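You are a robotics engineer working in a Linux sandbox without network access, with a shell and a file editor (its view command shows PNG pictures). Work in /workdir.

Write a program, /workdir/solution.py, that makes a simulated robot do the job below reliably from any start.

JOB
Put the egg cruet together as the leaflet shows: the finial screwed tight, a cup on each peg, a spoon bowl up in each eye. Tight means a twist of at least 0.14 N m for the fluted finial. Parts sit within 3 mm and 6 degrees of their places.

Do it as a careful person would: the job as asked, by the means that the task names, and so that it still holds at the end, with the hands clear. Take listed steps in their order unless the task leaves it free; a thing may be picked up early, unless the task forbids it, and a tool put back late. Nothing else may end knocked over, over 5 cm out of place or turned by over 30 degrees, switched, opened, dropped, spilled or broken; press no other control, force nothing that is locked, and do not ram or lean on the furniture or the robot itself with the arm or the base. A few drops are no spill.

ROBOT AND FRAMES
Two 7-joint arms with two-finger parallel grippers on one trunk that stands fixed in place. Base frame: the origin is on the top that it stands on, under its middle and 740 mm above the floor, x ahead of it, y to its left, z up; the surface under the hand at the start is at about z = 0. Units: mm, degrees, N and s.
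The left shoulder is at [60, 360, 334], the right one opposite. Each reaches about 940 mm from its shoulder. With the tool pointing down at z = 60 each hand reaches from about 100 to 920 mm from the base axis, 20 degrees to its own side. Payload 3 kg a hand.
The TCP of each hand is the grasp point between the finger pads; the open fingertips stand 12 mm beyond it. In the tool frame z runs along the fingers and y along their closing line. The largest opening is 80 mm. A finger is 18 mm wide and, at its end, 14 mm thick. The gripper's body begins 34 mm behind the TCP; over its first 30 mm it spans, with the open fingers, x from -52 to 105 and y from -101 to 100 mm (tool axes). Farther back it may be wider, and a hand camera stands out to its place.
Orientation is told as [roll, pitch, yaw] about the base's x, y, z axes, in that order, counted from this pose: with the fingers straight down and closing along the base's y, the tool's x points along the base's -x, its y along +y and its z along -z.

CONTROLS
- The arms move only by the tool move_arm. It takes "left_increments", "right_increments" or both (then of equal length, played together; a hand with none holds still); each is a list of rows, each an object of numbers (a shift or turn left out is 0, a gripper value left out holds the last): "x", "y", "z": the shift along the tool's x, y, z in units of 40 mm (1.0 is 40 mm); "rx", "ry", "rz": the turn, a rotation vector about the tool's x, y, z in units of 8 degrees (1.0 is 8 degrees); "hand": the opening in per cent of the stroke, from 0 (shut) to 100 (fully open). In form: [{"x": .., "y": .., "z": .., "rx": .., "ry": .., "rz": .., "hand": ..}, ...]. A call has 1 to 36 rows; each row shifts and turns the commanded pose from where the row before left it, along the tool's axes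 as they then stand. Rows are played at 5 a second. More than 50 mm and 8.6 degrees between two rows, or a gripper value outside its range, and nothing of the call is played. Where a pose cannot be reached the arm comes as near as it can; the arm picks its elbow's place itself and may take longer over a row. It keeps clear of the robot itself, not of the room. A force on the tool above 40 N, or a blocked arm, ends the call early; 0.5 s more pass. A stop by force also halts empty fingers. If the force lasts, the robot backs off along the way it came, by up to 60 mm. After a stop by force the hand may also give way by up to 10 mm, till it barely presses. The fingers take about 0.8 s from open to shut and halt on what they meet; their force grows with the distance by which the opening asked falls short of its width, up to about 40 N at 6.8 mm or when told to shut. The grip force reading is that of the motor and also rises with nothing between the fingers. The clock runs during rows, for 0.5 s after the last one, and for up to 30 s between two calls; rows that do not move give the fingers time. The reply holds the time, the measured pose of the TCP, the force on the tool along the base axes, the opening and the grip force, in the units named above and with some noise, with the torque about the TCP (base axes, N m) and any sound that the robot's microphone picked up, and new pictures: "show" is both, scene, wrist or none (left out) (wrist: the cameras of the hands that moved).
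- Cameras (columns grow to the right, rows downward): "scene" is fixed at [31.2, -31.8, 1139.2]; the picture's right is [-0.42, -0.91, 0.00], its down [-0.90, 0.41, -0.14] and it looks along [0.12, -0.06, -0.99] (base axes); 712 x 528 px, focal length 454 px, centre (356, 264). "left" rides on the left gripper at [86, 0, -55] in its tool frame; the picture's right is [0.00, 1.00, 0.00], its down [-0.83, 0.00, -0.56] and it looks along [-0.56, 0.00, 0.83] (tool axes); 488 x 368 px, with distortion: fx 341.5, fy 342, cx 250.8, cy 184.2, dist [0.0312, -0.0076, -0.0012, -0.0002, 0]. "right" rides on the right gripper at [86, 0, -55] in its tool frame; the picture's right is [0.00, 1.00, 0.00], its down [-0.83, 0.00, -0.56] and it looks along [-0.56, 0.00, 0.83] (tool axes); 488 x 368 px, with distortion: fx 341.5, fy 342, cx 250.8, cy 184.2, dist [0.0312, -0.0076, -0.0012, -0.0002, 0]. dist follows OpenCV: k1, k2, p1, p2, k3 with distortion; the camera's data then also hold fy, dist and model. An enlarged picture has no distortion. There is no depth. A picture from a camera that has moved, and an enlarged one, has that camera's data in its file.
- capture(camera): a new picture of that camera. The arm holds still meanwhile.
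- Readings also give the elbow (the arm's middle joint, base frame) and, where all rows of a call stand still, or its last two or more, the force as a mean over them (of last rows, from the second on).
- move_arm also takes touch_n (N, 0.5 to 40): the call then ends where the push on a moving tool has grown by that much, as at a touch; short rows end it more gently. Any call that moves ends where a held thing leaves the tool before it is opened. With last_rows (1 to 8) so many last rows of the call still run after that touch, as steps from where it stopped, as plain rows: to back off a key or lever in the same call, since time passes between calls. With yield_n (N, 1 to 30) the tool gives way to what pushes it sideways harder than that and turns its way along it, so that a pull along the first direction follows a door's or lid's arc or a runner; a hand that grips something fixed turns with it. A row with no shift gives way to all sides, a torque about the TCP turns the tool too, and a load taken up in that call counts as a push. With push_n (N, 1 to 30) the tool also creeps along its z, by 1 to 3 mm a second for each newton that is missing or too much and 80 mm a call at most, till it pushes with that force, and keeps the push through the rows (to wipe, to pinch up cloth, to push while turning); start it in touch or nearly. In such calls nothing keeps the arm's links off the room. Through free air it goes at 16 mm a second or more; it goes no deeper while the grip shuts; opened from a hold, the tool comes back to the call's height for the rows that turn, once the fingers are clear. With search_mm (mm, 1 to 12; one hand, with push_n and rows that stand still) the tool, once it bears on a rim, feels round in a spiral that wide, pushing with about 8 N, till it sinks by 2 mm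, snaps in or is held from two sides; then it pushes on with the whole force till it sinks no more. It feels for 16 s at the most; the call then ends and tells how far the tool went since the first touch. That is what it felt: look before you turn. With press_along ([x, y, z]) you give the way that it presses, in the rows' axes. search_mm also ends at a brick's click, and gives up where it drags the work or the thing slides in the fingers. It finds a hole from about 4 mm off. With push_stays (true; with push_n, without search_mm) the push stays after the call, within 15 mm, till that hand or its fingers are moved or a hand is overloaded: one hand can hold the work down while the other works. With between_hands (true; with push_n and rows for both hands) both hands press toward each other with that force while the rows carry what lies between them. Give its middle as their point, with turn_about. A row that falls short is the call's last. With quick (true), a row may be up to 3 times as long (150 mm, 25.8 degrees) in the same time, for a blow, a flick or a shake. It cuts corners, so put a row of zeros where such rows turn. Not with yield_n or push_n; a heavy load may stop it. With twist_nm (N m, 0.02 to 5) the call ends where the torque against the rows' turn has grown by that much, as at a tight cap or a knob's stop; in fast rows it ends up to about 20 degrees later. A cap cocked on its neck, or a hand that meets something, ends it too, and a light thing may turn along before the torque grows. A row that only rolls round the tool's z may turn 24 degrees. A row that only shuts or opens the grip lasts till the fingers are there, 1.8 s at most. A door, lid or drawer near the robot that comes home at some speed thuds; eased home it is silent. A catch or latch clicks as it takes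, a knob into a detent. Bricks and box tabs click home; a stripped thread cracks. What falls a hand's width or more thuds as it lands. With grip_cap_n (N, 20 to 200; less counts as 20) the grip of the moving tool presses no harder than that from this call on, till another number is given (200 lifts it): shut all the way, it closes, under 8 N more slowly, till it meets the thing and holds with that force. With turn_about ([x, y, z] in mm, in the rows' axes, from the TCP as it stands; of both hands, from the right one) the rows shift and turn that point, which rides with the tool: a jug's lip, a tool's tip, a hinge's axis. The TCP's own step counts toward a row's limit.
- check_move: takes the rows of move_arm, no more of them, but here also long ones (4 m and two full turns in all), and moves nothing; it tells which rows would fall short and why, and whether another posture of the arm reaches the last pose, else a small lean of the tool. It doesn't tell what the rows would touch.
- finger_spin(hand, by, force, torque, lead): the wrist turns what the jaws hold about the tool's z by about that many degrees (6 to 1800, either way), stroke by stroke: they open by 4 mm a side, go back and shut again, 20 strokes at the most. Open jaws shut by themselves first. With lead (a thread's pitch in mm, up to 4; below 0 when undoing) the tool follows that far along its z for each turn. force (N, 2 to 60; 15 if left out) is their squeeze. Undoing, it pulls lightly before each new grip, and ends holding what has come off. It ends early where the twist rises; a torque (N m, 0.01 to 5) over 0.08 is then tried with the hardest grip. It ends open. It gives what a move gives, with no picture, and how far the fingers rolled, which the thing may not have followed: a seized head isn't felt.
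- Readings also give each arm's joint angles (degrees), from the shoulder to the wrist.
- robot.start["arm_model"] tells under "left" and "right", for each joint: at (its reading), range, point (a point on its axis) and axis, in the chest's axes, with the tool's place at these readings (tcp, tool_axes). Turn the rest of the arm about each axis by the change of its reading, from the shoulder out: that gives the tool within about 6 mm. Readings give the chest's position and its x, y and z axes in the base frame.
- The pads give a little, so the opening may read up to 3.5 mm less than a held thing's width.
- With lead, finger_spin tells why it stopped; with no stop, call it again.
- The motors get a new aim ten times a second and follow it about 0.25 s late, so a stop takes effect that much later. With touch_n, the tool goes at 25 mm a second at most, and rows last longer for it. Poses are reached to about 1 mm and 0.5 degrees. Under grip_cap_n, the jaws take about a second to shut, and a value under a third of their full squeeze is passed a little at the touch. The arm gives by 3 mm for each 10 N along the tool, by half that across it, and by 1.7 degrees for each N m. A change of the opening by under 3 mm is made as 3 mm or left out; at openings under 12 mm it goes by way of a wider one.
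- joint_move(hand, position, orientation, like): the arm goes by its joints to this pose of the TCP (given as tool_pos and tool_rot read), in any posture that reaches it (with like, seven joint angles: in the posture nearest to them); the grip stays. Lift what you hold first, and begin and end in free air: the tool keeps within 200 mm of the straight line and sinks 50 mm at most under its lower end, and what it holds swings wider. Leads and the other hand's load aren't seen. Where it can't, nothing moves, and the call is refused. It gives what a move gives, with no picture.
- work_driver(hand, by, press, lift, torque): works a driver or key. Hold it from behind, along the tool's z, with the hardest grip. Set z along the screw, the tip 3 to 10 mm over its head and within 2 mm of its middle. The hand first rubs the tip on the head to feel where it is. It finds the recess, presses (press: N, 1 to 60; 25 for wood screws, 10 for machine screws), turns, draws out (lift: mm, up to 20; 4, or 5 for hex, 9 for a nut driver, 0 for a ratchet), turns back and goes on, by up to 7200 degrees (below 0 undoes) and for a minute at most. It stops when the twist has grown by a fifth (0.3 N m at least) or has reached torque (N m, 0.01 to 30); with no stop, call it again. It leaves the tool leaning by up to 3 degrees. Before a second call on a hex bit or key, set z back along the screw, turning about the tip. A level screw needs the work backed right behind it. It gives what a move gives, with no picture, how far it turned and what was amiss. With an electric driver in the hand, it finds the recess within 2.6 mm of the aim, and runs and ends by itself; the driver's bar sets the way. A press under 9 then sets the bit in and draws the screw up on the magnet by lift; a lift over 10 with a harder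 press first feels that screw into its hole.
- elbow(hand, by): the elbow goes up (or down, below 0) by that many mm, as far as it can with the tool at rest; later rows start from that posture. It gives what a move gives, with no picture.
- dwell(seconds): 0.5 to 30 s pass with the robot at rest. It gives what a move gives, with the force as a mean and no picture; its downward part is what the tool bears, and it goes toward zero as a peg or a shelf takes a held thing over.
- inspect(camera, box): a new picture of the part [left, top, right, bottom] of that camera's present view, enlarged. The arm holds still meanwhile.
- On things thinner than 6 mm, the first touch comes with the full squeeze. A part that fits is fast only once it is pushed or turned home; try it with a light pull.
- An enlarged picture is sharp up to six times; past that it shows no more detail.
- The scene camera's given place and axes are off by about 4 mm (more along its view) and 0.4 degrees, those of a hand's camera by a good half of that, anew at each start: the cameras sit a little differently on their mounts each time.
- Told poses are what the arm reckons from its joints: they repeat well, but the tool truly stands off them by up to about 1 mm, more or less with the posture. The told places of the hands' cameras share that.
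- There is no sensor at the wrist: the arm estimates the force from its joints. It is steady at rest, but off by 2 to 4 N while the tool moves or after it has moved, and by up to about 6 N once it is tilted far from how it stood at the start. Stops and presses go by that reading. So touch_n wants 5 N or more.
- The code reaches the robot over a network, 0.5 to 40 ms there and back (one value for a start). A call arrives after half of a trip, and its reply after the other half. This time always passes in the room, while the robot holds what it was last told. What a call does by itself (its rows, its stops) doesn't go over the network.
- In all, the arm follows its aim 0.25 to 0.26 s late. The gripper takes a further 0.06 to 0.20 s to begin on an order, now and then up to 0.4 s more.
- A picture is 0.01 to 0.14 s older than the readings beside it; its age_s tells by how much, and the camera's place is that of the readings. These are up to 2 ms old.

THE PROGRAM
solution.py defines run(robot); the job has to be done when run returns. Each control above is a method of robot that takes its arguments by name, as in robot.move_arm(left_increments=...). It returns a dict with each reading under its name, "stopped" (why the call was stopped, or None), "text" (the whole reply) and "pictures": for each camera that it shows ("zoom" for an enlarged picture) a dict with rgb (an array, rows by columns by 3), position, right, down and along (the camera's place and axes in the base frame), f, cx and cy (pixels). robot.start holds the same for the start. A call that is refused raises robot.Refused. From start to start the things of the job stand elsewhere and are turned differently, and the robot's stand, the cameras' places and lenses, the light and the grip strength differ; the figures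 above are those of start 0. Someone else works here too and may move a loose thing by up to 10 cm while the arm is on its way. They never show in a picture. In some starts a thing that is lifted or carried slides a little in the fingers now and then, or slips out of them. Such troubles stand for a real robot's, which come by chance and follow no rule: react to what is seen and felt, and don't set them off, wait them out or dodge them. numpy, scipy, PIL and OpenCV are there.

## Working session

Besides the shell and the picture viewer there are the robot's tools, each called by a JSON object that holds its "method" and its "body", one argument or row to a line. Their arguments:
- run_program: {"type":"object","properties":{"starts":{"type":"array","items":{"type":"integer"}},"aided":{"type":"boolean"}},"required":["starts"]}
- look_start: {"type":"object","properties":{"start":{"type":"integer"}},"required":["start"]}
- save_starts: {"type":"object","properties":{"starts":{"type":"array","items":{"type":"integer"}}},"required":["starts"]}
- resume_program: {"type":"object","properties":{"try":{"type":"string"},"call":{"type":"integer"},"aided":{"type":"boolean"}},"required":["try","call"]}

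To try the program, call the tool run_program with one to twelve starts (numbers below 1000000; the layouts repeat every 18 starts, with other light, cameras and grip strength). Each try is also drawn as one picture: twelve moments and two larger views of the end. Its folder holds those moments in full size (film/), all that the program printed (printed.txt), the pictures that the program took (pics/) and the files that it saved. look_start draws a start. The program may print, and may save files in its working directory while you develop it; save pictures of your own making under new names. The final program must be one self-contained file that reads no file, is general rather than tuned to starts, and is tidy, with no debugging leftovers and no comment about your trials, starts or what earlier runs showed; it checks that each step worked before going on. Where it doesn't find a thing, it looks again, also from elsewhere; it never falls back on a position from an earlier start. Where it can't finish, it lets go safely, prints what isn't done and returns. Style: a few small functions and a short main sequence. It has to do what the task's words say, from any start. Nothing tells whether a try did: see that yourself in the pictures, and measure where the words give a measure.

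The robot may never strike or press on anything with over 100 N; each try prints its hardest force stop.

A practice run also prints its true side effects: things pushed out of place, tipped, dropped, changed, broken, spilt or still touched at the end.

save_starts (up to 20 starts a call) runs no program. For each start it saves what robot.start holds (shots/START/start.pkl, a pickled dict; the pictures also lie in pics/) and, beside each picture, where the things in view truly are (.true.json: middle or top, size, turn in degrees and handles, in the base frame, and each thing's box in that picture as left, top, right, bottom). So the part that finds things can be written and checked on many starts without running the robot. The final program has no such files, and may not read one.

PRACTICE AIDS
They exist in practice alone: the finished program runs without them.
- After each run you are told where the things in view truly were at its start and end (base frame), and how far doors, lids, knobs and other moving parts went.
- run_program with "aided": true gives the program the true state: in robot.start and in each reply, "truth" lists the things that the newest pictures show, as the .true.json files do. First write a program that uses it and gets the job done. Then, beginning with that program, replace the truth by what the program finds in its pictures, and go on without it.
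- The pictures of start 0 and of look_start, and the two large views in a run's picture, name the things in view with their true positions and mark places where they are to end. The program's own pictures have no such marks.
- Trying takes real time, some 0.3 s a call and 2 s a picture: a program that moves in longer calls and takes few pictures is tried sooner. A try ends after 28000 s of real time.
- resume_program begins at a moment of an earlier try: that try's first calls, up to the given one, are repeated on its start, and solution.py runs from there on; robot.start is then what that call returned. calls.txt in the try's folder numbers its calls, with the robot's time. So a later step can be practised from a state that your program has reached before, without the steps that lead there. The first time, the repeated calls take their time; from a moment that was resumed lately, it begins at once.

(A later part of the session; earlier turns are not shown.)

```bash
cd /workdir && ls && cat build.sh && wc -l src/*.py dev/*.py
```

```text
__pycache__
build.sh
dev
kin.py
lib0.py
mont.py
pics
rect.py
runs
shapefit.py
shots
solution.py
src
start0
v
#!/bin/bash
# usage: build.sh [extra files]; src/*.py then the extras
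cd /workdir; cat src/*.py "$@" > solution.py; python3 -m py_compile solution.py
   67 src/a_head.py
   73 src/b_shape.py
   53 src/c_parts.py
   96 src/d_view.py
   91 src/e_fit.py
  201 src/f_arm.py
   38 dev/survey0.py
  619 total
```

```bash
cd /workdir && cat src/a_head.py src/b_shape.py src/c_parts.py
```

```text
"""Assemble the egg cruet: rest, column, carrier, collar, finial, six cups, six spoons.

Things are found by matching the outlines of their shapes to the edges in the hand cameras' pictures.
Grasps and arm postures are chosen against a model of what was seen. Poses are 4 x 4 matrices, lengths mm.
"""
import cv2
import numpy as np
from scipy.optimize import least_squares
from scipy.spatial.transform import Rotation

UP = np.array([0.0, 0.0, 1.0])


# ---------------------------------------------------------------- poses

def pose(position=(0, 0, 0), rotation=np.eye(3)):
    result = np.eye(4)
    result[:3, :3], result[:3, 3] = rotation, position
    return result


def turn(axis, degrees):
    return pose(rotation=Rotation.from_euler(axis, degrees, degrees=True).as_matrix())


def shift(x=0.0, y=0.0, z=0.0):
    return pose((x, y, z))


def twist(vector):
    """The pose of a shift (mm) and a rotation vector (degrees)."""
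    return pose(vector[:3], Rotation.from_rotvec(vector[3:], degrees=True).as_matrix())


def untwist(frame):
    return np.r_[frame[:3, 3], Rotation.from_matrix(frame[:3, :3]).as_rotvec(degrees=True)]


def inverse(frame):
    return pose(-frame[:3, :3].T @ frame[:3, 3], frame[:3, :3].T)


def apply(frame, points):
    return np.asarray(points, float) @ frame[:3, :3].T + frame[:3, 3]


def unit(vectors):
    return vectors / (np.linalg.norm(vectors, axis=-1, keepdims=True) + 1e-12)


def heading(vector):
    return np.degrees(np.arctan2(vector[1], vector[0]))


def lean(frame):
    """Degrees between a frame's z and the vertical."""
    return np.degrees(np.arccos(np.clip(frame[2, 2], -1, 1)))


def wrap(degrees, period=360.0):
    return (degrees + period / 2) % period - period / 2


def apart(a, b):
    return np.linalg.norm(a[:3, 3] - b[:3, 3])


# ---------------------------------------------------------------- shapes

def spread(corners, spacing):
    """Evenly spaced points and directions along a polyline."""
    points, directions = [], []
    for a, b in zip(corners[:-1], corners[1:]):
        count = max(1, round(np.linalg.norm(b - a) / spacing))
        points.append(a + (np.arange(count)[:, None] + 0.5) / count * (b - a))
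        directions.append(np.tile(unit(b - a), (count, 1)))
    return np.vstack(points), np.vstack(directions)


class Lathe:
    """A solid of revolution about an upright axis; its profile (radius, height) runs counter-clockwise."""
    CELL = 0.2

    def __init__(self, profile, at=(0, 0), smooth=()):
        self.profile, self.at, self.smooth = np.array(profile, float), np.array([*at, 0.0]), smooth
        cells = np.round((self.profile + [0, 2]) / self.CELL).astype(np.int32)
        solid = np.zeros(cells.max(0)[::-1] + 8, np.uint8)
        cv2.fillPoly(solid, [cells], 1)
        self.solid = cv2.erode(solid, np.ones((5, 5), np.uint8)) > 0

    def contains(self, points):
        radius = np.hypot(points[..., 0] - self.at[0], points[..., 1] - self.at[1])
        rows = np.clip((points[..., 2] + 2) / self.CELL + 0.5, 0, self.solid.shape[0] - 1).astype(int)
        return self.solid[rows, np.minimum(radius / self.CELL + 0.5, self.solid.shape[1] - 1).astype(int)]

    def edges(self, eye, spacing):
        """Its creases, and its silhouette as seen from the eye."""
        for index, (radius, height) in enumerate(self.profile):
            if radius > 0 and index not in self.smooth:
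                angles = np.linspace(0, 2 * np.pi, max(8, round(2 * np.pi * radius / spacing)), endpoint=False)
                ring = np.c_[np.cos(angles), np.sin(angles), 0 * angles]
                yield self.at + radius * ring + height * UP, np.cross(UP, ring)
        eye = eye - self.at
        for (r0, z0), (r1, z1) in zip(self.profile[:-1], self.profile[1:]):
            if z1 - z0 > 0.5:
                cosine = (r0 + (r1 - r0) / (z1 - z0) * (eye[2] - z0)) / (np.hypot(*eye[:2]) + 1e-9)
                for side in (-1, 1) if abs(cosine) < 0.98 else ():
                    angle = np.arctan2(eye[1], eye[0]) + side * np.arccos(cosine)
                    out = np.array([np.cos(angle), np.sin(angle), 0])
                    yield spread(self.at + np.array([r0 * out + z0 * UP, r1 * out + z1 * UP]), spacing)


class Shape:
    """Lathes and sharp edges (wires) in a thing's own frame: origin under its middle, z up when it stands."""

    def __init__(self, lathes=(), wires=(), spacing=1.0):
        self.lathes, self.wires, self.spacing = lathes, [np.array(w, float) for w in wires], spacing
        angles = np.radians(np.arange(0, 360, 22.5))
        rings = [lathe.at + np.c_[r * np.cos(angles), r * np.sin(angles), z + 0 * angles]
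                 for lathe in lathes for r, z in lathe.profile if r > 0]
        self.hull = np.vstack(rings + self.wires)
        self.height, self.radius = self.hull[:, 2].max(), np.hypot(*self.hull[:, :2].T).max()

    def contains(self, points):
        inside = np.zeros(points.shape[:-1], bool)
        for lathe in self.lathes:
            inside |= lathe.contains(points)
        return inside

    def outline(self, eye, coarseness=1.0):
        """Points and directions of the edges that the shape does not itself hide from the eye."""
        spacing = self.spacing * coarseness
        edges = [edge for lathe in self.lathes for edge in lathe.edges(eye, spacing)]
        edges += [spread(wire, spacing) for wire in self.wires]
        points, directions = (np.vstack(column) for column in zip(*edges))
        steps = np.arange(0.8, np.hypot(self.height, 2 * self.radius) if self.lathes else 0, 1.5)
        seen = ~self.contains(points[:, None] + steps[:, None] * unit(eye - points)[:, None]).any(1)
        return points[seen], directions[seen]


def tube(bore, radius, height, chamfer=1.2, at=(0, 0)):
    return Lathe([(bore, chamfer), (bore + chamfer, 0), (radius, 0), (radius, height), (bore + chamfer, height),
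                  (bore, height - chamfer)], at)


def pin(radius, foot, top, at=(0, 0)):
    return Lathe([(0, foot), (radius, foot), (radius, top - 1), (radius - 1, top), (0, top)], at, smooth=(2,))


def rectangle(x0, x1, y0, y1, z):
    return [(x0, y0, z), (x1, y0, z), (x1, y1, z), (x0, y1, z), (x0, y0, z)]


def bowl_rim(scale, depth):
    angles = np.radians(np.arange(-75, 256, 15))
    return np.c_[depth + 0 * angles, 9.7 * scale * np.cos(angles), 97 + 14 * scale * np.sin(angles)]


def leaflet_line(*corners):
    """A line on the leaflet's face, given as (sideways, share of the way up)."""
    return [(135 * up, side, 265 * up) for side, up in corners]


BOARD_TOP, BOARD_HALF, RACK_TOP = 9.0, (150, 400), 35.0
TRAY_FLOOR, PEG_TOP, ROD_TOP, DISH_FLOOR = 16.5, 31.7, 128.0, 20.0
PEGS = [turn("z", 30 + 60 * k) @ shift(x=75) for k in range(6)]
EYES = [turn("z", 60 * k) @ shift(x=29.8) for k in range(6)]
RACKS = [(-111, -91, -360, -225), (-51, -31, -360, -225)]
RACK_HOLES = [shift(x, y) for x in (-41, -101) for y in (-245, -295, -345)]
SHAPES = {
    "stand": Shape([Lathe([(0, 10.4), (104.6, 10.4), (104.6, 20.5), (98.4, 20.5), (98.4, TRAY_FLOOR),
                           (0, TRAY_FLOOR)]),
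                    pin(3.85, TRAY_FLOOR, ROD_TOP), *[pin(3.25, TRAY_FLOOR, PEG_TOP, peg[:2, 3]) for peg in PEGS]],
                   spacing=1.5),
    "rest": Shape([Lathe([(4.4, 1.3), (5.7, 0), (16, 0), (16, 5), (9, 5), (9, 17), (37.9, 17), (37.9, 25), (35, 25),
                          (35, DISH_FLOOR), (9.3, DISH_FLOOR), (9.3, 30), (4.4, 30)])]),
    "column": Shape([Lathe([(4.4, 1.1), (5.5, 0), (9.3, 0), (9.3, 4), (7.8, 7.5), (11.3, 14), (11.3, 26), (7.8, 32.5),
                            (9.3, 36), (9.3, 40), (5.5, 40), (4.4, 38.9)], smooth=(5, 6))], spacing=0.7),
    "carrier": Shape([tube(4.4, 9.4, 16), *[tube(2.8, 5.6, 16, at=eye[:2, 3]) for eye in EYES]],
                     [apply(eye, [(-20, y, 12), (-6, y, 12)]) for eye in EYES for y in (-2, 2)]),
    "collar": Shape([tube(4.4, 9.3, 14)], spacing=0.5),
    "finial": Shape([Lathe([(0, 15), (4, 15), (4, 0), (9.45, 0), (9.45, 14), (12.8, 14), (12.8, 27), (1.8, 40),
                            (0, 40)], smooth=(1, 6))], spacing=0.7),
    "cup": Shape([Lathe([(0, 17), (4.2, 17), (4.2, 1.5), (5.7, 0), (16, 0), (16, 4), (7.4, 4), (7.4, 18), (13.5, 23),
                         (20.4, 35), (21.9, 54), (19.2, 54), (18, 35.5), (10.9, 26.2), (0, 26.2)],
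                        smooth=(1, 9, 12))]),
    "spoon": Shape([Lathe([(0, 0), (2.35, 0), (2.35, 84), (0, 84)])], [bowl_rim(1, -2)], spacing=0.7),
    "board": Shape(wires=[rectangle(-150, 150, -400, 400, 0), *[rectangle(*rack, RACK_TOP) for rack in RACKS]],
                   spacing=5),
    "leaflet": Shape(wires=[leaflet_line((-210, 0), (210, 0), (210, 1), (-210, 1), (-210, 0))], spacing=5),
}
```

```bash
cd /workdir && cat src/d_view.py src/e_fit.py
```

```text
# ---------------------------------------------------------------- pictures

class View:
    """An undistorted picture with its camera and the strength of its edges."""

    def __init__(self, picture, mount_error=np.eye(4)):
        axes = Rotation.from_matrix(np.array([picture[k] for k in ("right", "down", "along")]).T).as_matrix()
        self.told = pose(picture["position"], axes)
        self.camera = self.told @ mount_error
        self.focal = np.array([picture["f"], picture.get("fy", picture["f"])])
        self.centre = np.array([picture["cx"], picture["cy"]]) - 0.5
        self.rgb = np.ascontiguousarray(picture["rgb"], np.uint8)
        if picture.get("dist") is not None:
            lens = np.array([[self.focal[0], 0, self.centre[0]], [0, self.focal[1], self.centre[1]], [0, 0, 1]])
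            self.rgb = cv2.undistort(self.rgb, lens, np.array(picture["dist"], float))
        self.size = np.array(self.rgb.shape[1::-1])
        self.blocked, self.responses = np.zeros(self.rgb.shape[:2], np.uint8), {}
        logs = np.log(cv2.GaussianBlur(self.rgb.astype(np.float32), (0, 0), 0.8) + 20)
        colours = logs @ np.float32([[1 / 3, 1, 0.35], [1 / 3, -1, 0.35], [1 / 3, 0, -0.7]])
        gx, gy = (cv2.Scharr(colours, -1, *axis) / 32 for axis in ((1, 0), (0, 1)))
        self.tensor = np.dstack([(gx * gx).sum(2), 2 * (gx * gy).sum(2), (gy * gy).sum(2)])
        self.noise = max(np.sqrt(np.percentile(self.tensor[..., 0] + self.tensor[..., 2], 30)), 0.003)

    @property
    def eye(self):
        return self.camera[:3, 3]

    def project(self, points):
        local = (points - self.eye) @ self.camera[:3, :3]
        return local[..., :2] / np.maximum(local[..., 2:], 1.0) * self.focal + self.centre

    def scale(self, point):
        """Pixels a millimetre at that point."""
        return self.focal[0] / max((point - self.eye) @ self.camera[:3, 2], 1.0)

    def normals(self, points, directions):
        along = unit(self.project(points + 0.1 * directions) - self.project(points))
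        return along[..., ::-1] * [1, -1]

    def shows(self, pixels):
        within = ((pixels >= 3) & (pixels <= self.size - 4)).all(-1)
        column, row = np.moveaxis(np.clip(pixels, 0, self.size - 1).astype(int), -1, 0)
        return within & (self.blocked[row, column] == 0)

    def block(self, points, grow=0):
        """Disregard what lies behind the convex hull of these points."""
        corners = cv2.convexHull(np.clip(self.project(points), -5000, 5000).astype(np.int32))
        cv2.fillConvexPoly(self.blocked, corners, 1)
        cv2.polylines(self.blocked, [corners], True, 1, 1 + 2 * int(grow))

    def strength(self, pixels, normals):
        """How far the contrast across the normals exceeds that along them, in units of the noise."""
        grid = pixels.astype(np.float32)
        xx, xy, yy = np.moveaxis(cv2.remap(self.tensor, grid[..., 0], grid[..., 1], cv2.INTER_LINEAR), -1, 0)
        across = np.maximum(xx * normals[..., 0] ** 2 + xy * normals[..., 0] * normals[..., 1]
                            + yy * normals[..., 1] ** 2, 0)
        return np.maximum(np.sqrt(across) - 1.5 * np.sqrt(np.maximum(xx + yy - across, 0)), 0) / self.noise

    def response(self, tolerance):
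        """For twelve directions of the normal, a map of the trust in an edge within that many pixels."""
        radius = int(np.clip(round(tolerance), 1, 12))
        if radius not in self.responses:
            grid = np.dstack(np.meshgrid(np.arange(self.size[0]), np.arange(self.size[1])))
            disc = cv2.getStructuringElement(cv2.MORPH_ELLIPSE, (2 * radius - 1,) * 2)
            maps = [trust(self.strength(grid, np.array([np.cos(a), np.sin(a)]))) for a in np.arange(12) * np.pi / 12]
            maps = np.array([cv2.GaussianBlur(cv2.dilate(m, disc), (0, 0), 0.5 * radius) for m in maps], np.float32)
            maps[:, ~self.shows(grid)] = 0.3
            self.responses[radius] = maps
        return self.responses[radius]

    def nearest_edges(self, points, directions, reach):
        """For each model point: its normal, the pixels to the likeliest edge along it, and that edge's weight."""
        pixels, normals = self.project(points), self.normals(points, directions)
        step = max(0.5, reach / 8)
        offsets = np.arange(-12 * step - 2 * step, 12 * step + 2.5 * step, step)
        profile = self.strength(pixels[:, None] + offsets[:, None] * normals[:, None], normals[:, None])
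        before, middle, after = profile[:, :-2], profile[:, 1:-1], profile[:, 2:]
        distance = offsets[1:-1] + step * (before - after) / np.minimum(2 * (before - 2 * middle + after), -1e-6)
        weight = (middle > before) * (middle >= after) * trust(middle) * np.exp(-0.5 * (distance / reach) ** 2)
        best = np.arange(len(points)), weight.argmax(1)
        return normals, np.clip(distance[best], -3 * reach, 3 * reach), weight[best] * self.shows(pixels)


def trust(strength):
    return strength ** 2 / (strength ** 2 + 9)


def edge_equations(view, points, directions, frame, reach):
    """Weighted pixel errors of an outline, and how a small twist of the frame about its origin changes them."""
    normals, errors, weights = view.nearest_edges(points, directions, reach)
    local, pixels = apply(inverse(frame), points), view.project(points)
    moved = [view.project(apply(frame @ twist(0.01 * axis), local)) for axis in np.eye(6)]
    slopes = np.array([((m - pixels) * normals).sum(1) / 0.01 for m in moved]).T
    return slopes * np.sqrt(weights)[:, None], errors * np.sqrt(weights), weights


def lattice(spans, steps):
    """All twists on a grid with these half-widths and steps."""
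    axes = [np.arange(-np.floor(span / step), np.floor(span / step) + 1) * step for span, step in zip(spans, steps)]
    return np.stack(np.meshgrid(*axes, indexing="ij"), -1).reshape(-1, 6)


def placed_outline(view, shape, frame, coarseness=1.0):
    points, directions = shape.outline(apply(inverse(frame), view.eye), coarseness)
    return apply(frame, points), directions @ frame[:3, :3].T


def rough_scores(view, shape, frame, pivot, twists, tolerance, count=250):
    """How well the outline meets edges after each twist about the pivot, give or take the tolerance (mm)."""
    points, directions = placed_outline(view, shape, frame, 1.5)
    keep = slice(None, None, max(1, len(points) // count))
    points, directions = apply(inverse(pivot), points[keep]), directions[keep] @ pivot[:3, :3]
    response = view.response(tolerance * view.scale(apply(frame, shape.hull.mean(0))))
    turns, index = np.unique(twists[:, 3:], axis=0, return_inverse=True)
    scores = np.zeros(len(twists))
    for number, rotation in enumerate(turns):
        turned, chosen = pivot @ twist(np.r_[0, 0, 0, rotation]), index.ravel() == number
        moved = apply(turned, points)
        normals = view.normals(moved, directions @ turned[:3, :3].T)
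        bins = np.round(np.arctan2(normals[:, 1], normals[:, 0]) / np.pi * len(response)).astype(int) % len(response)
        pixels = view.project(moved + (twists[chosen, :3] @ pivot[:3, :3].T)[:, None])
        pixels = np.clip(pixels + 0.5, 0, view.size - 1).astype(int)
        scores[chosen] = response[bins, pixels[..., 1], pixels[..., 0]].mean(1)
    return scores


def refine(views, shape, frame, pivot, slack, start=np.zeros(6), reach=1.0):
    """Fit a twist about the pivot, held back by its slack; gives the thing's frame and the share of edges met."""
    current, share = np.array(start, float), 0.0
    relative, stiffness = inverse(pivot) @ frame, 1 / np.square(np.maximum(slack, 1e-3))
    for round_, shrink in enumerate((1, 1, 0.7, 0.5, 0.35, 0.25, 0.15, 0.15)):
        moved = pivot @ twist(current)
        if round_ in (0, 3):
            outlines = [shape.outline(apply(inverse(moved @ relative), view.eye)) for view in views]
        normal, right, met, shown = np.diag(stiffness), -stiffness * current, 0.0, 0.0
        for view, (points, directions) in zip(views, outlines):
            points, directions = apply(moved @ relative, points), directions @ (moved @ relative)[:3, :3].T
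            scale = view.scale(points.mean(0))
            slopes, errors, weights = edge_equations(view, points, directions, moved, max(1.0, reach * shrink * scale))
            trusted = 0.2 / (0.5 + 0.15 * scale) ** 2
            normal, right = normal + trusted * slopes.T @ slopes, right + trusted * slopes.T @ errors
            met, shown = met + weights.sum(), shown + max(view.shows(view.project(points)).sum(), 0.3 * len(points))
        current, share = untwist(twist(current) @ twist(np.linalg.solve(normal, right))), met / shown
    return pivot @ twist(current) @ relative, share


def peaks(twists, scores, separation, count):
    """The best twists that differ from each other by more than the separation."""
    scores, found = scores.copy(), []
    while len(found) < count and scores.max() > 0:
        found.append(twists[scores.argmax()])
        scores[(np.abs(twists - found[-1]) <= separation).all(1)] = 0
    return found


def locate(views, shape, frame, pivot, spans, slack, step=0.8, tries=3):
    """Search within the spans (mm, degrees) about the pivot, then fit; gives the frame and the share of edges met."""
    arm = np.linalg.norm(apply(inverse(pivot) @ frame, shape.hull), axis=1).max()
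    steps = np.r_[[step] * 3, [np.degrees(1.5 * step / arm)] * 3]
    twists = lattice(spans, steps)
    scores = sum(rough_scores(view, shape, frame, pivot, twists, 0.7 * step) for view in views)
    starts = peaks(twists, scores + 1e-6, 2.5 * steps, tries)
    return max((refine(views, shape, frame, pivot, slack, start, step) for start in starts), key=lambda fit: fit[1])


def calibrate(views, stand):
    """From each hand's views of the stand: the stand's frame and each hand camera's error on its mount."""
    errors = {side: np.eye(4) for side in views}
    stiffness = 1 / np.square([50, 50, 0.05, 0.01, 0.01, 20] + [2.5, 2.5, 2.5, 0.3, 0.3, 0.3] * len(views))
    fits = {side: [locate([view], SHAPES["stand"], stand, stand, (8, 8, 6, 0, 0, 2), (9, 9, 9, 0.5, 0.5, 9), 1.0)
                   for view in views[side]] for side in views}

    def misfit(x):
        rows = [np.sqrt(stiffness) * x]
        for number, side in enumerate(views):
            errors[side] = twist(x[6 * number + 6:][:6])
            for view, (seen, share) in zip(views[side], fits[side]):
                corrected = view.told @ errors[side] @ inverse(view.camera) @ seen
                gap = untwist(shift(z=-60) @ inverse(stand @ twist(x[:6])) @ corrected @ shift(z=60))
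                rows.append(gap / [0.4, 0.4, 0.4, 0.25, 0.25, 0.25] * (share > 0.3))
        return np.concatenate(rows)

    solution = least_squares(misfit, np.zeros(len(stiffness)), loss="soft_l1", f_scale=2).x
    misfit(solution)
    return stand @ twist(solution[:6]), errors
```

```bash
cd /workdir && cat src/f_arm.py dev/survey0.py
```

```text
# ---------------------------------------------------------------- the robot's body

DOWN = turn("y", 180)
FINGER = np.array([[(-9, 0, -6), (9, 14.5, 12)], [(-10, 8, -14), (10, 21, -6)], [(-10.5, 11, -34), (10.5, 26, -14)]])
PALM = np.array([[(-19, -104, -115), (19, 100, -34)], [(-26, -45, -110), (26, 45, -65)],
                 [(-52, -15, -82), (-29, 15, -46)], [(-36, -105, -150), (36, 88, -110)]])
TOOL_RODS = np.array([[(28, 0, -93), (80, 0, -73)], [(90, 0, -66), (90, 1, -66)], [(0, 0, -135), (0, 0, -220)]])
TOOL_RADII = np.array([7, 18, 50])
LINK_RADII = np.array([80, 72, 72, 62, 50, 55])
POST = np.array([[(0, 0, 0), (0, 0, 700)], [(0, 0, 90), (40, 0, 90)]]), np.array([50, 45])


def finger_boxes(gap):
    boxes = FINGER + [0, gap / 2, 0]
    return np.concatenate([boxes, np.sort(boxes * [1, -1, 1], axis=1)])


def corners(boxes):
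    return np.stack([boxes[:, [i, j, k], [0, 1, 2]] for i in (0, 1) for j in (0, 1) for k in (0, 1)], 1)


def box_distance(points, boxes):
    beyond = np.maximum(boxes[:, 0] - points[:, None], points[:, None] - boxes[:, 1])
    return (np.linalg.norm(np.maximum(beyond, 0), axis=2) + np.minimum(beyond.max(2), 0)).min(initial=1e3)


def rod_distance(points, rods, radii, point_radii=0.0):
    """The least gap between balls at the points and capsules round the rods."""
    along, offset = rods[:, 1] - rods[:, 0], points[:, None] - rods[:, 0]
    share = np.clip((offset * along).sum(2) / (along * along).sum(1), 0, 1)
    gaps = np.linalg.norm(offset - share[..., None] * along, axis=2) - radii - np.reshape(point_radii, (-1, 1))
    return gaps.min(initial=1e3)


def beads(rods, radii):
    """Capsules as rows of balls."""
    shares = np.linspace(0, 1, 7)[:, None, None]
    return (rods[:, 0] + shares * (rods[:, 1] - rods[:, 0])).reshape(-1, 3), np.tile(radii, 7)


class Chain:
    """One arm's kinematics, for many sets of joint angles (radians) at once."""

    def __init__(self, model, chest):
        self.zero, (self.low, self.high) = np.radians(model["at"]), np.radians(model["range"]).T
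        self.points = apply(chest, model["point"])
        self.axes = unit(np.array(model["axis"]) @ chest[:3, :3].T)
        self.tool = chest @ pose(model["tcp"], Rotation.from_matrix(np.array(model["tool_axes"]).T).as_matrix())
        self.shoulder = self.points[0]

    def forward(self, angles):
        """The tool's frames, and the joints' points and axes."""
        angles = np.atleast_2d(angles)
        frames, points, axes = np.tile(np.eye(4), (len(angles), 1, 1)), [], []
        for point, axis, angle in zip(self.points, self.axes, (angles - self.zero).T):
            points.append(frames[:, :3, :3] @ point + frames[:, :3, 3])
            axes.append(frames[:, :3, :3] @ axis)
            cross, joint = np.cross(np.eye(3), axis), np.tile(np.eye(4), (len(angles), 1, 1))
            joint[:, :3, :3] += np.sin(angle)[:, None, None] * cross + (1 - np.cos(angle))[:, None, None] * (cross @ cross)
            joint[:, :3, 3] = point - joint[:, :3, :3] @ point
            frames = frames @ joint
        return frames @ self.tool, np.stack(points, 1), np.stack(axes, 1)

    def follow(self, angles, targets, rounds=12, tidy=0.0):
        """Joint angles that reach the targets from these angles, and by how much (mm) each misses."""
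        angles = np.array(np.broadcast_to(angles, (len(targets), 7)))
        for round_ in range(rounds):
            tools, points, axes = self.forward(angles)
            turns = Rotation.from_matrix(targets[:, :3, :3] @ tools[:, :3, :3].transpose(0, 2, 1)).as_rotvec()
            errors = np.hstack([(targets[:, :3, 3] - tools[:, :3, 3]) / 300, turns])
            slopes = np.concatenate([np.cross(axes, tools[:, None, :3, 3] - points) / 300, axes], 2)
            solver = slopes @ np.linalg.inv(slopes.transpose(0, 2, 1) @ slopes + 1e-3 * np.eye(6))
            wish = np.maximum(self.low + 0.4 - angles, 0) - np.maximum(angles - self.high + 0.4, 0)
            wish = (wish - 0.3 * angles * [0, 0, 1, 0, 0, 0, 0]) * tidy * (round_ < rounds - 5)
            steps = wish + np.einsum("nij,nj->ni", solver, errors - np.einsum("nij,ni->nj", slopes, wish))
            angles = np.clip(angles + steps / np.maximum(np.abs(steps).max(1, keepdims=True) / 0.4, 1), self.low, self.high)
        return angles, 300 * np.linalg.norm(errors, axis=1)

    def strain(self, angles, misses):
        """A cost that grows toward the joints' ends, with a wrist or arm stretched straight, and with a miss."""
        margins = np.degrees(np.minimum(angles - self.low, self.high - angles))
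        bends = np.degrees(np.abs(angles[:, [3, 5]])) - [35, -10]
        cost = (np.maximum(28 - margins, 0) ** 2).sum(1) / 150 + (np.maximum(25 - bends, 0) ** 2).sum(1) / 150
        cost += 0.3 * (angles[:, [2, 4]] ** 2).sum(1)
        return np.where((misses < 2) & (margins.min(1) > 6) & (bends[:, 0] > 0), cost, np.inf)

    def postures(self, targets):
        """The easiest elbow-up joint angles for each target, and their strain."""
        wrists = targets[:, :3, 3] - 200 * targets[:, :3, 2] - self.shoulder
        seeds = np.zeros((3, len(targets), 7)) + [0, 0, 0, 2.2, 0, 0.9, 0]
        seeds[..., 0] = np.arctan2(wrists[:, 1], wrists[:, 0]) * self.axes[0, 2]
        seeds[..., 6] = (self.low[6] + self.high[6]) / 2 + np.array([[-2], [0], [2]])
        angles, misses = self.follow(seeds.reshape(-1, 7), np.tile(targets, (3, 1, 1)), 30, 1.0)
        costs = self.strain(angles, misses).reshape(3, -1)
        return angles.reshape(3, -1, 7)[costs.argmin(0), np.arange(len(targets))], costs.min(0)

    def links(self, angles):
        """Rods for the base, upper arm, elbow, forearm and the two parts of the wrist."""
        _, (p,), (a,) = self.forward(angles)
        return np.array([(p[0] * [1, 1, 0], p[0] + 20 * UP), (p[1], p[2]), (p[3] - 45 * a[3], p[3] + 45 * a[3]),
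                         (p[3], p[4]), (p[4] - 75 * a[5], p[4] + 75 * a[5]), (p[4], p[6])])


class Trouble(Exception):
    """A step did not work; it may be tried anew."""


class Hand:
    """One arm with its gripper and camera."""

    def __init__(self, robot, side):
        self.robot, self.side, self.mount_error = robot, side, np.eye(4)
        self.held, self.hold = None, np.eye(4)
        chest = pose(robot.start["chest position"], np.array(robot.start["chest axes"], float).T)
        self.chain = Chain(robot.start["arm_model"][side], chest)
        self.read(robot.start)
        self.aim, self.wide = self.tool, View(robot.start["pictures"][side])
        self.mount = inverse(self.tool) @ self.wide.told

    def read(self, reply):
        self.reply = reply
        self.tool = shift(*reply[self.side + "_tool_pos"]) @ turn("xyz", reply[self.side + "_tool_rot"]) @ DOWN
        self.angles = np.radians(reply[self.side + "_joint angles"])
        self.gap = reply[self.side + "_finger_gap"]

    def rows(self, targets, stride, swing):
        """Rows that lead from the present aim through the targets in steps of at most stride mm and swing degrees."""
        rows, current = [], self.aim
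        for target in targets:
            change = untwist(inverse(current) @ target)
            count = int(np.ceil(max(np.linalg.norm(change[:3]) / stride, np.linalg.norm(change[3:]) / swing, 1e-3)))
            stops = [current @ twist(change * k / count) for k in range(count + 1)]
            steps = [untwist(inverse(a) @ b) / [40, 40, 40, 8, 8, 8] for a, b in zip(stops, stops[1:])]
            rows += [dict(zip(("x", "y", "z", "rx", "ry", "rz"), map(float, step))) for step in steps]
            current = target
        return rows

    def can_reach(self, *targets):
        reply = self.robot.check_move(**{self.side + "_increments": self.rows(targets, 150, 45)[:36]})
        return "fall short" not in reply["text"]

    def move(self, *targets, stride=40, swing=8, gap=None, rest=2, **options):
        """Go through the targets; tells whether the hand came to the last one without a stop."""
        rows = self.rows(targets, stride, swing) + [{} for _ in range(rest)]
        if gap is not None:
            rows[0]["hand"] = float(np.clip(gap / 0.8, 0, 100))
        for first in range(0, len(rows), 36):
            self.read(self.robot.move_arm(**{self.side + "_increments": rows[first:first + 36]}, **options))
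            if self.reply["stopped"] or "out of reach" in self.reply["text"]:
                self.aim = self.tool
                return False
        self.aim = targets[-1] if apart(self.tool, targets[-1]) < 1.5 else self.tool
        return True

    def go(self, *targets, **options):
        if not self.move(*targets, **options) and apart(self.tool, targets[-1]) > 3:
            raise Trouble(f"the {self.side} hand did not get through: {self.reply['stopped'] or 'out of reach'}")

    def settle(self, target, tolerance=0.4):
        """Go to the target and take out what the readings show to be left."""
        self.go(target, stride=20, rest=3)
        for _ in range(2):
            error = untwist(inverse(self.tool) @ target)
            if np.linalg.norm(error[:3]) < tolerance and np.linalg.norm(error[3:]) < 0.35:
                break
            self.go(target @ twist(0.8 * error), rest=3)
            self.aim = target

    def grip(self, gap, force=40):
        rows = [{"hand": float(np.clip(gap / 0.8, 0, 100))}, {}]
        self.read(self.robot.move_arm(**{self.side + "_increments": rows}, grip_cap_n=force))

    def swing_to(self, target, angles):
        """Go by the joints; both ends must be high in free air."""
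        rotation = Rotation.from_matrix((target @ DOWN)[:3, :3]).as_euler("xyz", degrees=True)
        self.read(self.robot.joint_move(hand=self.side, position=target[:3, 3].tolist(), orientation=rotation.tolist(),
                                        like=np.degrees(angles).tolist()))
        self.aim = target if apart(self.tool, target) < 1.5 else self.tool

    def camera_at(self, tool):
        return tool @ self.mount @ self.mount_error

    def look(self, points=None, margin=0.0):
        """A picture: the whole view, or enlarged to the points with a margin (mm) round them."""
        if points is None:
            picture = self.robot.capture(camera=self.side)["pictures"][self.side]
        else:
            self.wide.camera = self.camera_at(self.tool)
            pixels, pad = self.wide.project(points), margin * self.wide.scale(points.mean(0))
            low, high = np.clip([pixels.min(0) - pad, pixels.max(0) + pad], 0, self.wide.size)
            half = self.wide.size / 2 * np.clip(((high - low) / self.wide.size).max(), 1 / 6, 1)
            middle = np.clip((low + high) / 2, half, self.wide.size - half)
            box = np.round(np.r_[middle - half, middle + half]).astype(int).tolist()
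            picture = self.robot.inspect(camera=self.side, box=box)["pictures"]["zoom"]
        view = View(picture, self.mount_error)
        view.tool = view.told @ inverse(self.mount)
        for box in corners(finger_boxes(self.gap)):
            view.block(apply(view.tool, box), 0.5 * view.scale(view.tool[:3, 3]))
        return view


import pickle, time
def overhead(hand, x, y, z=430, target=None):
    eye=np.array([x,y,z],float); along=unit((np.array([x,y,0.]) if target is None else target)-eye)
    T=[]
    for yaw in range(-180,180,15):
        right=turn('z',yaw)[:3,1]; right=unit(right-along*(right@along))
        T.append(pose(eye,np.array([right,np.cross(along,right),along]).T)@inverse(hand.mount))
    q,c=hand.chain.postures(np.array(T)); c=c+np.abs(np.arange(-180,180,15))/100; i=c.argmin()
    return T[i],q[i],c[i]
def run(robot):
    H={s:Hand(robot,s) for s in ('left','right')}
    shots=[]
    cap=robot.capture
    def capture(camera):
        r=cap(camera=camera); shots.append((tag,camera,r['pictures'][camera],H[camera].tool,r.get('truth'))); return r
    robot.capture=capture
    def park(h):
        sg=1 if h.side=='left' else -1
        T=shift(250,sg*680,400)@turn('z',sg*60)@DOWN; h.swing_to(T,h.chain.postures(T[None])[0][0])
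    for h in H.values():
        h.go(shift(z=380-h.tool[2,3])@h.tool)
    park(H['right']); h=H['left']; tag='first'
    h.swing_to(*overhead(h,355,0,520)[:2]); h.move(h.aim); v=h.look()
    t=time.time(); S=shift(355,0,9); S,sh=locate([v],SHAPES['stand'],S,S,(150,200,0,0,0,0),(50,50,3,0,0,30),3.0); print(untwist(S).round(1),sh,time.time()-t)
    views={}
    for side in ('left','right'):
        h=H[side]; views[side]=[]; az=heading(S[:3,3]-h.chain.shoulder); tag='cal'
        for dy in ((-120,-20,80) if side=='right' else (120,20,-80)):
            dy=-dy if 0 else dy
            T=shift(S[0,3],S[1,3],225)@turn('z',az-dy)@shift(x=-15)@turn('y',12)@DOWN
            q,c=h.chain.postures(T[None]); print(side,dy,np.degrees(q).round(),c)
            h.swing_to(T,q[0]); h.move(h.aim); views[side].append(h.look())
        tag='survey'
        for x,dy in ([(470,170),(470,420),(240,420),(220,170)] if side=='left' else [(220,-80),(240,-330),(470,-330),(470,-80)]):
            T,q,c=overhead(h,x,S[1,3]+dy); print(x,dy,np.degrees(q).round(),c); h.swing_to(T,q); h.move(h.aim); h.look()
        if side=='left': park(h)
    t=time.time(); S2,err=calibrate(views,S); print(untwist(S2).round(2),{k:untwist(e).round(2) for k,e in err.items()},time.time()-t)
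    pickle.dump(dict(shots=shots,stand=S2,err=err,mount={s:H[s].mount for s in H}),open('survey.pkl','wb'))
```

View /workdir/start0/pics/000_scene.png

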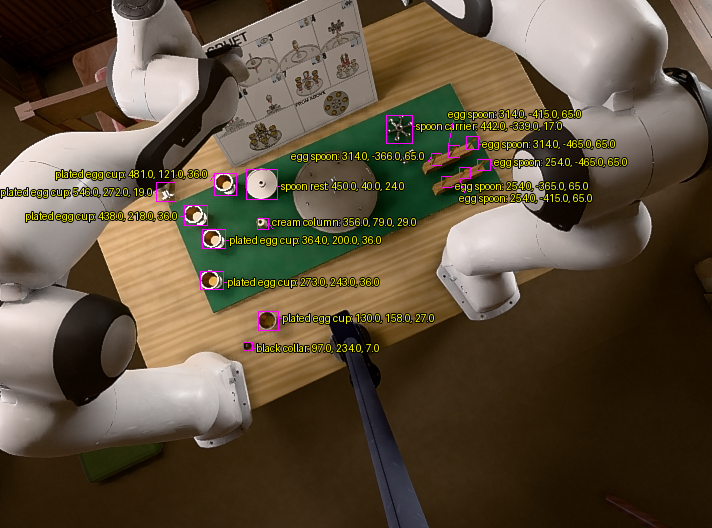

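```bash
cd /workdir && ls runs runs/007_start0 runs/007_start0/pics && cat runs/007_start0/printed.txt && python3 -c "
import json
d=json.load(open('shots/0/pics/000_scene.true.json'))
print(json.dumps(d)[:3000])"
```

```text
runs:
002_start0
003_start11
004_start11
005_start0
006_start15
007_start0
007_start15

runs/007_start0:
calls.txt
film
film.png
pics
printed.txt
solution.py
survey.pkl

runs/007_start0/pics:
000_left.json
000_left.png
000_right.json
000_right.png
000_scene.json
000_scene.png
007_left.json
007_left.png
011_left.json
011_left.png
015_left.json
015_left.png
018_left.json
018_left.png
022_left.json
022_left.png
025_left.json
025_left.png
029_left.json
029_left.png
032_left.json
032_left.png
037_right.json
037_right.png
041_right.json
041_right.png
044_right.json
044_right.png
048_right.json
048_right.png
052_right.json
052_right.png
055_right.json
055_right.png
059_right.json
059_right.png
[ 359.5 -117.9   17.     0.     0.     1. ] 0.7054872432995472 1.0318975448608398
left 120 [[  59.    9.   -0.  125.  -16.   41. -108.]] [0.02377861]
left 20 [[ 59.  13.  -0. 115.  -4.  62. -17.]] [0.00178376]
left -80 [[ 57.  11.   0. 121.  15.  52.  69.]] [0.02076695]
470 170 [ 28.  19.   0.  91.  16. 100.  27.] 0.022516192949993814
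470 420 [  6.   6.   0. 109.   3. 100.   5.] 0.0010138857903859062
240 420 [  8. -35.   1. 150.   6. 100.   8.] 0.09029702510391109
220 170 [ 45. -17.  -0. 136.  23.  87.  38.] 0.049434722182069374
right -120 [[  40.  -19.   -1.  159.  -18.   36. -105.]] [1.08540211]
right -20 [[ 40. -15.  -0. 151.  -5.  56. -16.]] [0.13902874]
right 80 [[ 37. -18.   0. 155.  17.  46.  67.]] [0.53452255]
220 -80 [ 27. -33.   0. 148.  15.  95.  24.] 0.059883535915559186
240 -330 [-14. -34.  -0. 149.  -8.  98. -13.] 0.06465154556378219
470 -330 [ -9.   6.  -0. 108.  -5. 100.  -8.] 0.002208393580093442
470 -80 [ 16.   9.   0. 105.   9.  99.  15.] 0.007298308875663894
[ 3.5532e+02 -1.1956e+02  1.7030e+01 -0.0000e+00 -0.0000e+00  2.2000e-01] {'left': array([ 1.24, -1.33, -4.88, -0.29,  0.02, -0.13]), 'right': array([-1.19,  1.08,  3.02, -0.19, -0.12,  0.09])} 5.349593877792358
{"time_s": 0.0, "things": [{"name": "spoon rest", "centre": [450.0, 40.0, 24.0], "size": [76.0, 76.0, 30.0], "yaw": -90.0, "tilt": 0, "foot_top_z": [9.0, 39.0], "box": [246, 169, 277, 199]}, {"name": "cream column", "centre": [356.0, 79.0, 29.0], "size": [21.0, 21.0, 40.0], "yaw": 113.0, "tilt": 0, "foot_top_z": [9.0, 49.0], "box": [257, 218, 268, 229]}, {"name": "spoon carrier", "centre": [442.0, -339.0, 17.0], "size": [62.0, 71.0, 16.0], "yaw": -66.0, "tilt": 0, "foot_top_z": [9.0, 25.0], "box": [386, 115, 412, 143]}, {"name": "black collar", "centre": [97.0, 234.0, 7.0], "size": [18.0, 18.0, 14.0], "yaw": -72.0, "tilt": 0, "foot_top_z": [0.0, 14.0], "box": [243, 342, 252, 350]}, {"name": "plated egg cup", "centre": [273.0, 243.0, 36.0], "size": [44.0, 42.0, 54.0], "yaw": 65.0, "tilt": 0, "foot_top_z": [9.0, 63.0], "box": [200, 271, 223, 289]}, {"name": "egg spoon", "centre": [254.0, -365.0, 65.0], "size": [20.0, 5.0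, 111.0], "yaw": -90.0, "tilt": 1, "foot_top_z": [9.0, 120.0], "box": [441, 176, 451, 187]}, {"name": "plated egg cup", "centre": [130.0, 158.0, 27.0], "size": [44.0, 42.0, 54.0], "yaw": 52.0, "tilt": 0, "foot_top_z": [0.0, 54.0], "box": [258, 311, 278, 330]}, {"name": "egg spoon", "centre": [254.0, -415.0, 65.0], "size": [20.0, 5.0, 111.0], "yaw": -90.0, "tilt": 1, "foot_top_z": [9.0, 120.0], "box": [459, 167, 470, 178]}, {"name": "plated egg cup", "centre": [438.0, 218.0, 36.0], "size": [44.0, 42.0, 54.0], "yaw": -117.0, "tilt": 0, "foot_top_z": [9.0, 63.0], "box": [184, 205, 207, 225]}, {"name": "egg spoon", "centre": [254.0, -465.0, 65.0], "size": [20.0, 5.0, 111.0], "yaw": -90.0, "tilt": 1, "foot_top_z": [9.0, 120.0], "box": [477, 159, 490, 170]}, {"name": "plated egg cup", "centre": [546.0, 272.0, 19.0], "size": [44.0, 42.0, 54.0], "yaw": 4.0, "tilt": 81, "foot_top_z": [-7.0, 45.0], "box": [156, 182, 175, 201]}, {"name": "egg spoon", "centre": [314.0, -366.0, 65.0], "size": [20.0, 5.0, 111.0], "yaw": -90.0, "tilt": 1, "foot_top_z": [9.0, 120.0], "box": [431, 153, 441, 165]}, {"name": "plated egg cup", "centre": [481.0, 121.0, 36.0], "size": [44.0, 42.0, 54.0], "yaw": 83.0, "tilt": 0, "foot_top_z": [9.0, 63.0], "box": [214, 173, 236, 195]}, {"name": "egg spoon", "centre": [314.0, -415.0, 65.0], "size": [20.0, 5.0, 111.0], "yaw": -90.0, "tilt": 1, "foot_top_z": [9.0, 120.0], "box": [448, 145, 459, 157]}, {"name": "plated egg cup", "centre": [364.0, 200.0, 36.0], "size": [44.0, 42.0, 54.0], "yaw": 132.0, "tilt": 0, "foot_top_z": [9.0, 63.0], "box": [202, 229, 225, 248]}, {"name": "egg spoon", "centre": [314.0, -465.0, 65.0], "size": [20.0, 5.0, 111.0], "yaw": -90.0, "tilt": 1, "foot_top_z": [9.0, 120.0], "box": [466, 136, 478, 149]}]}
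```

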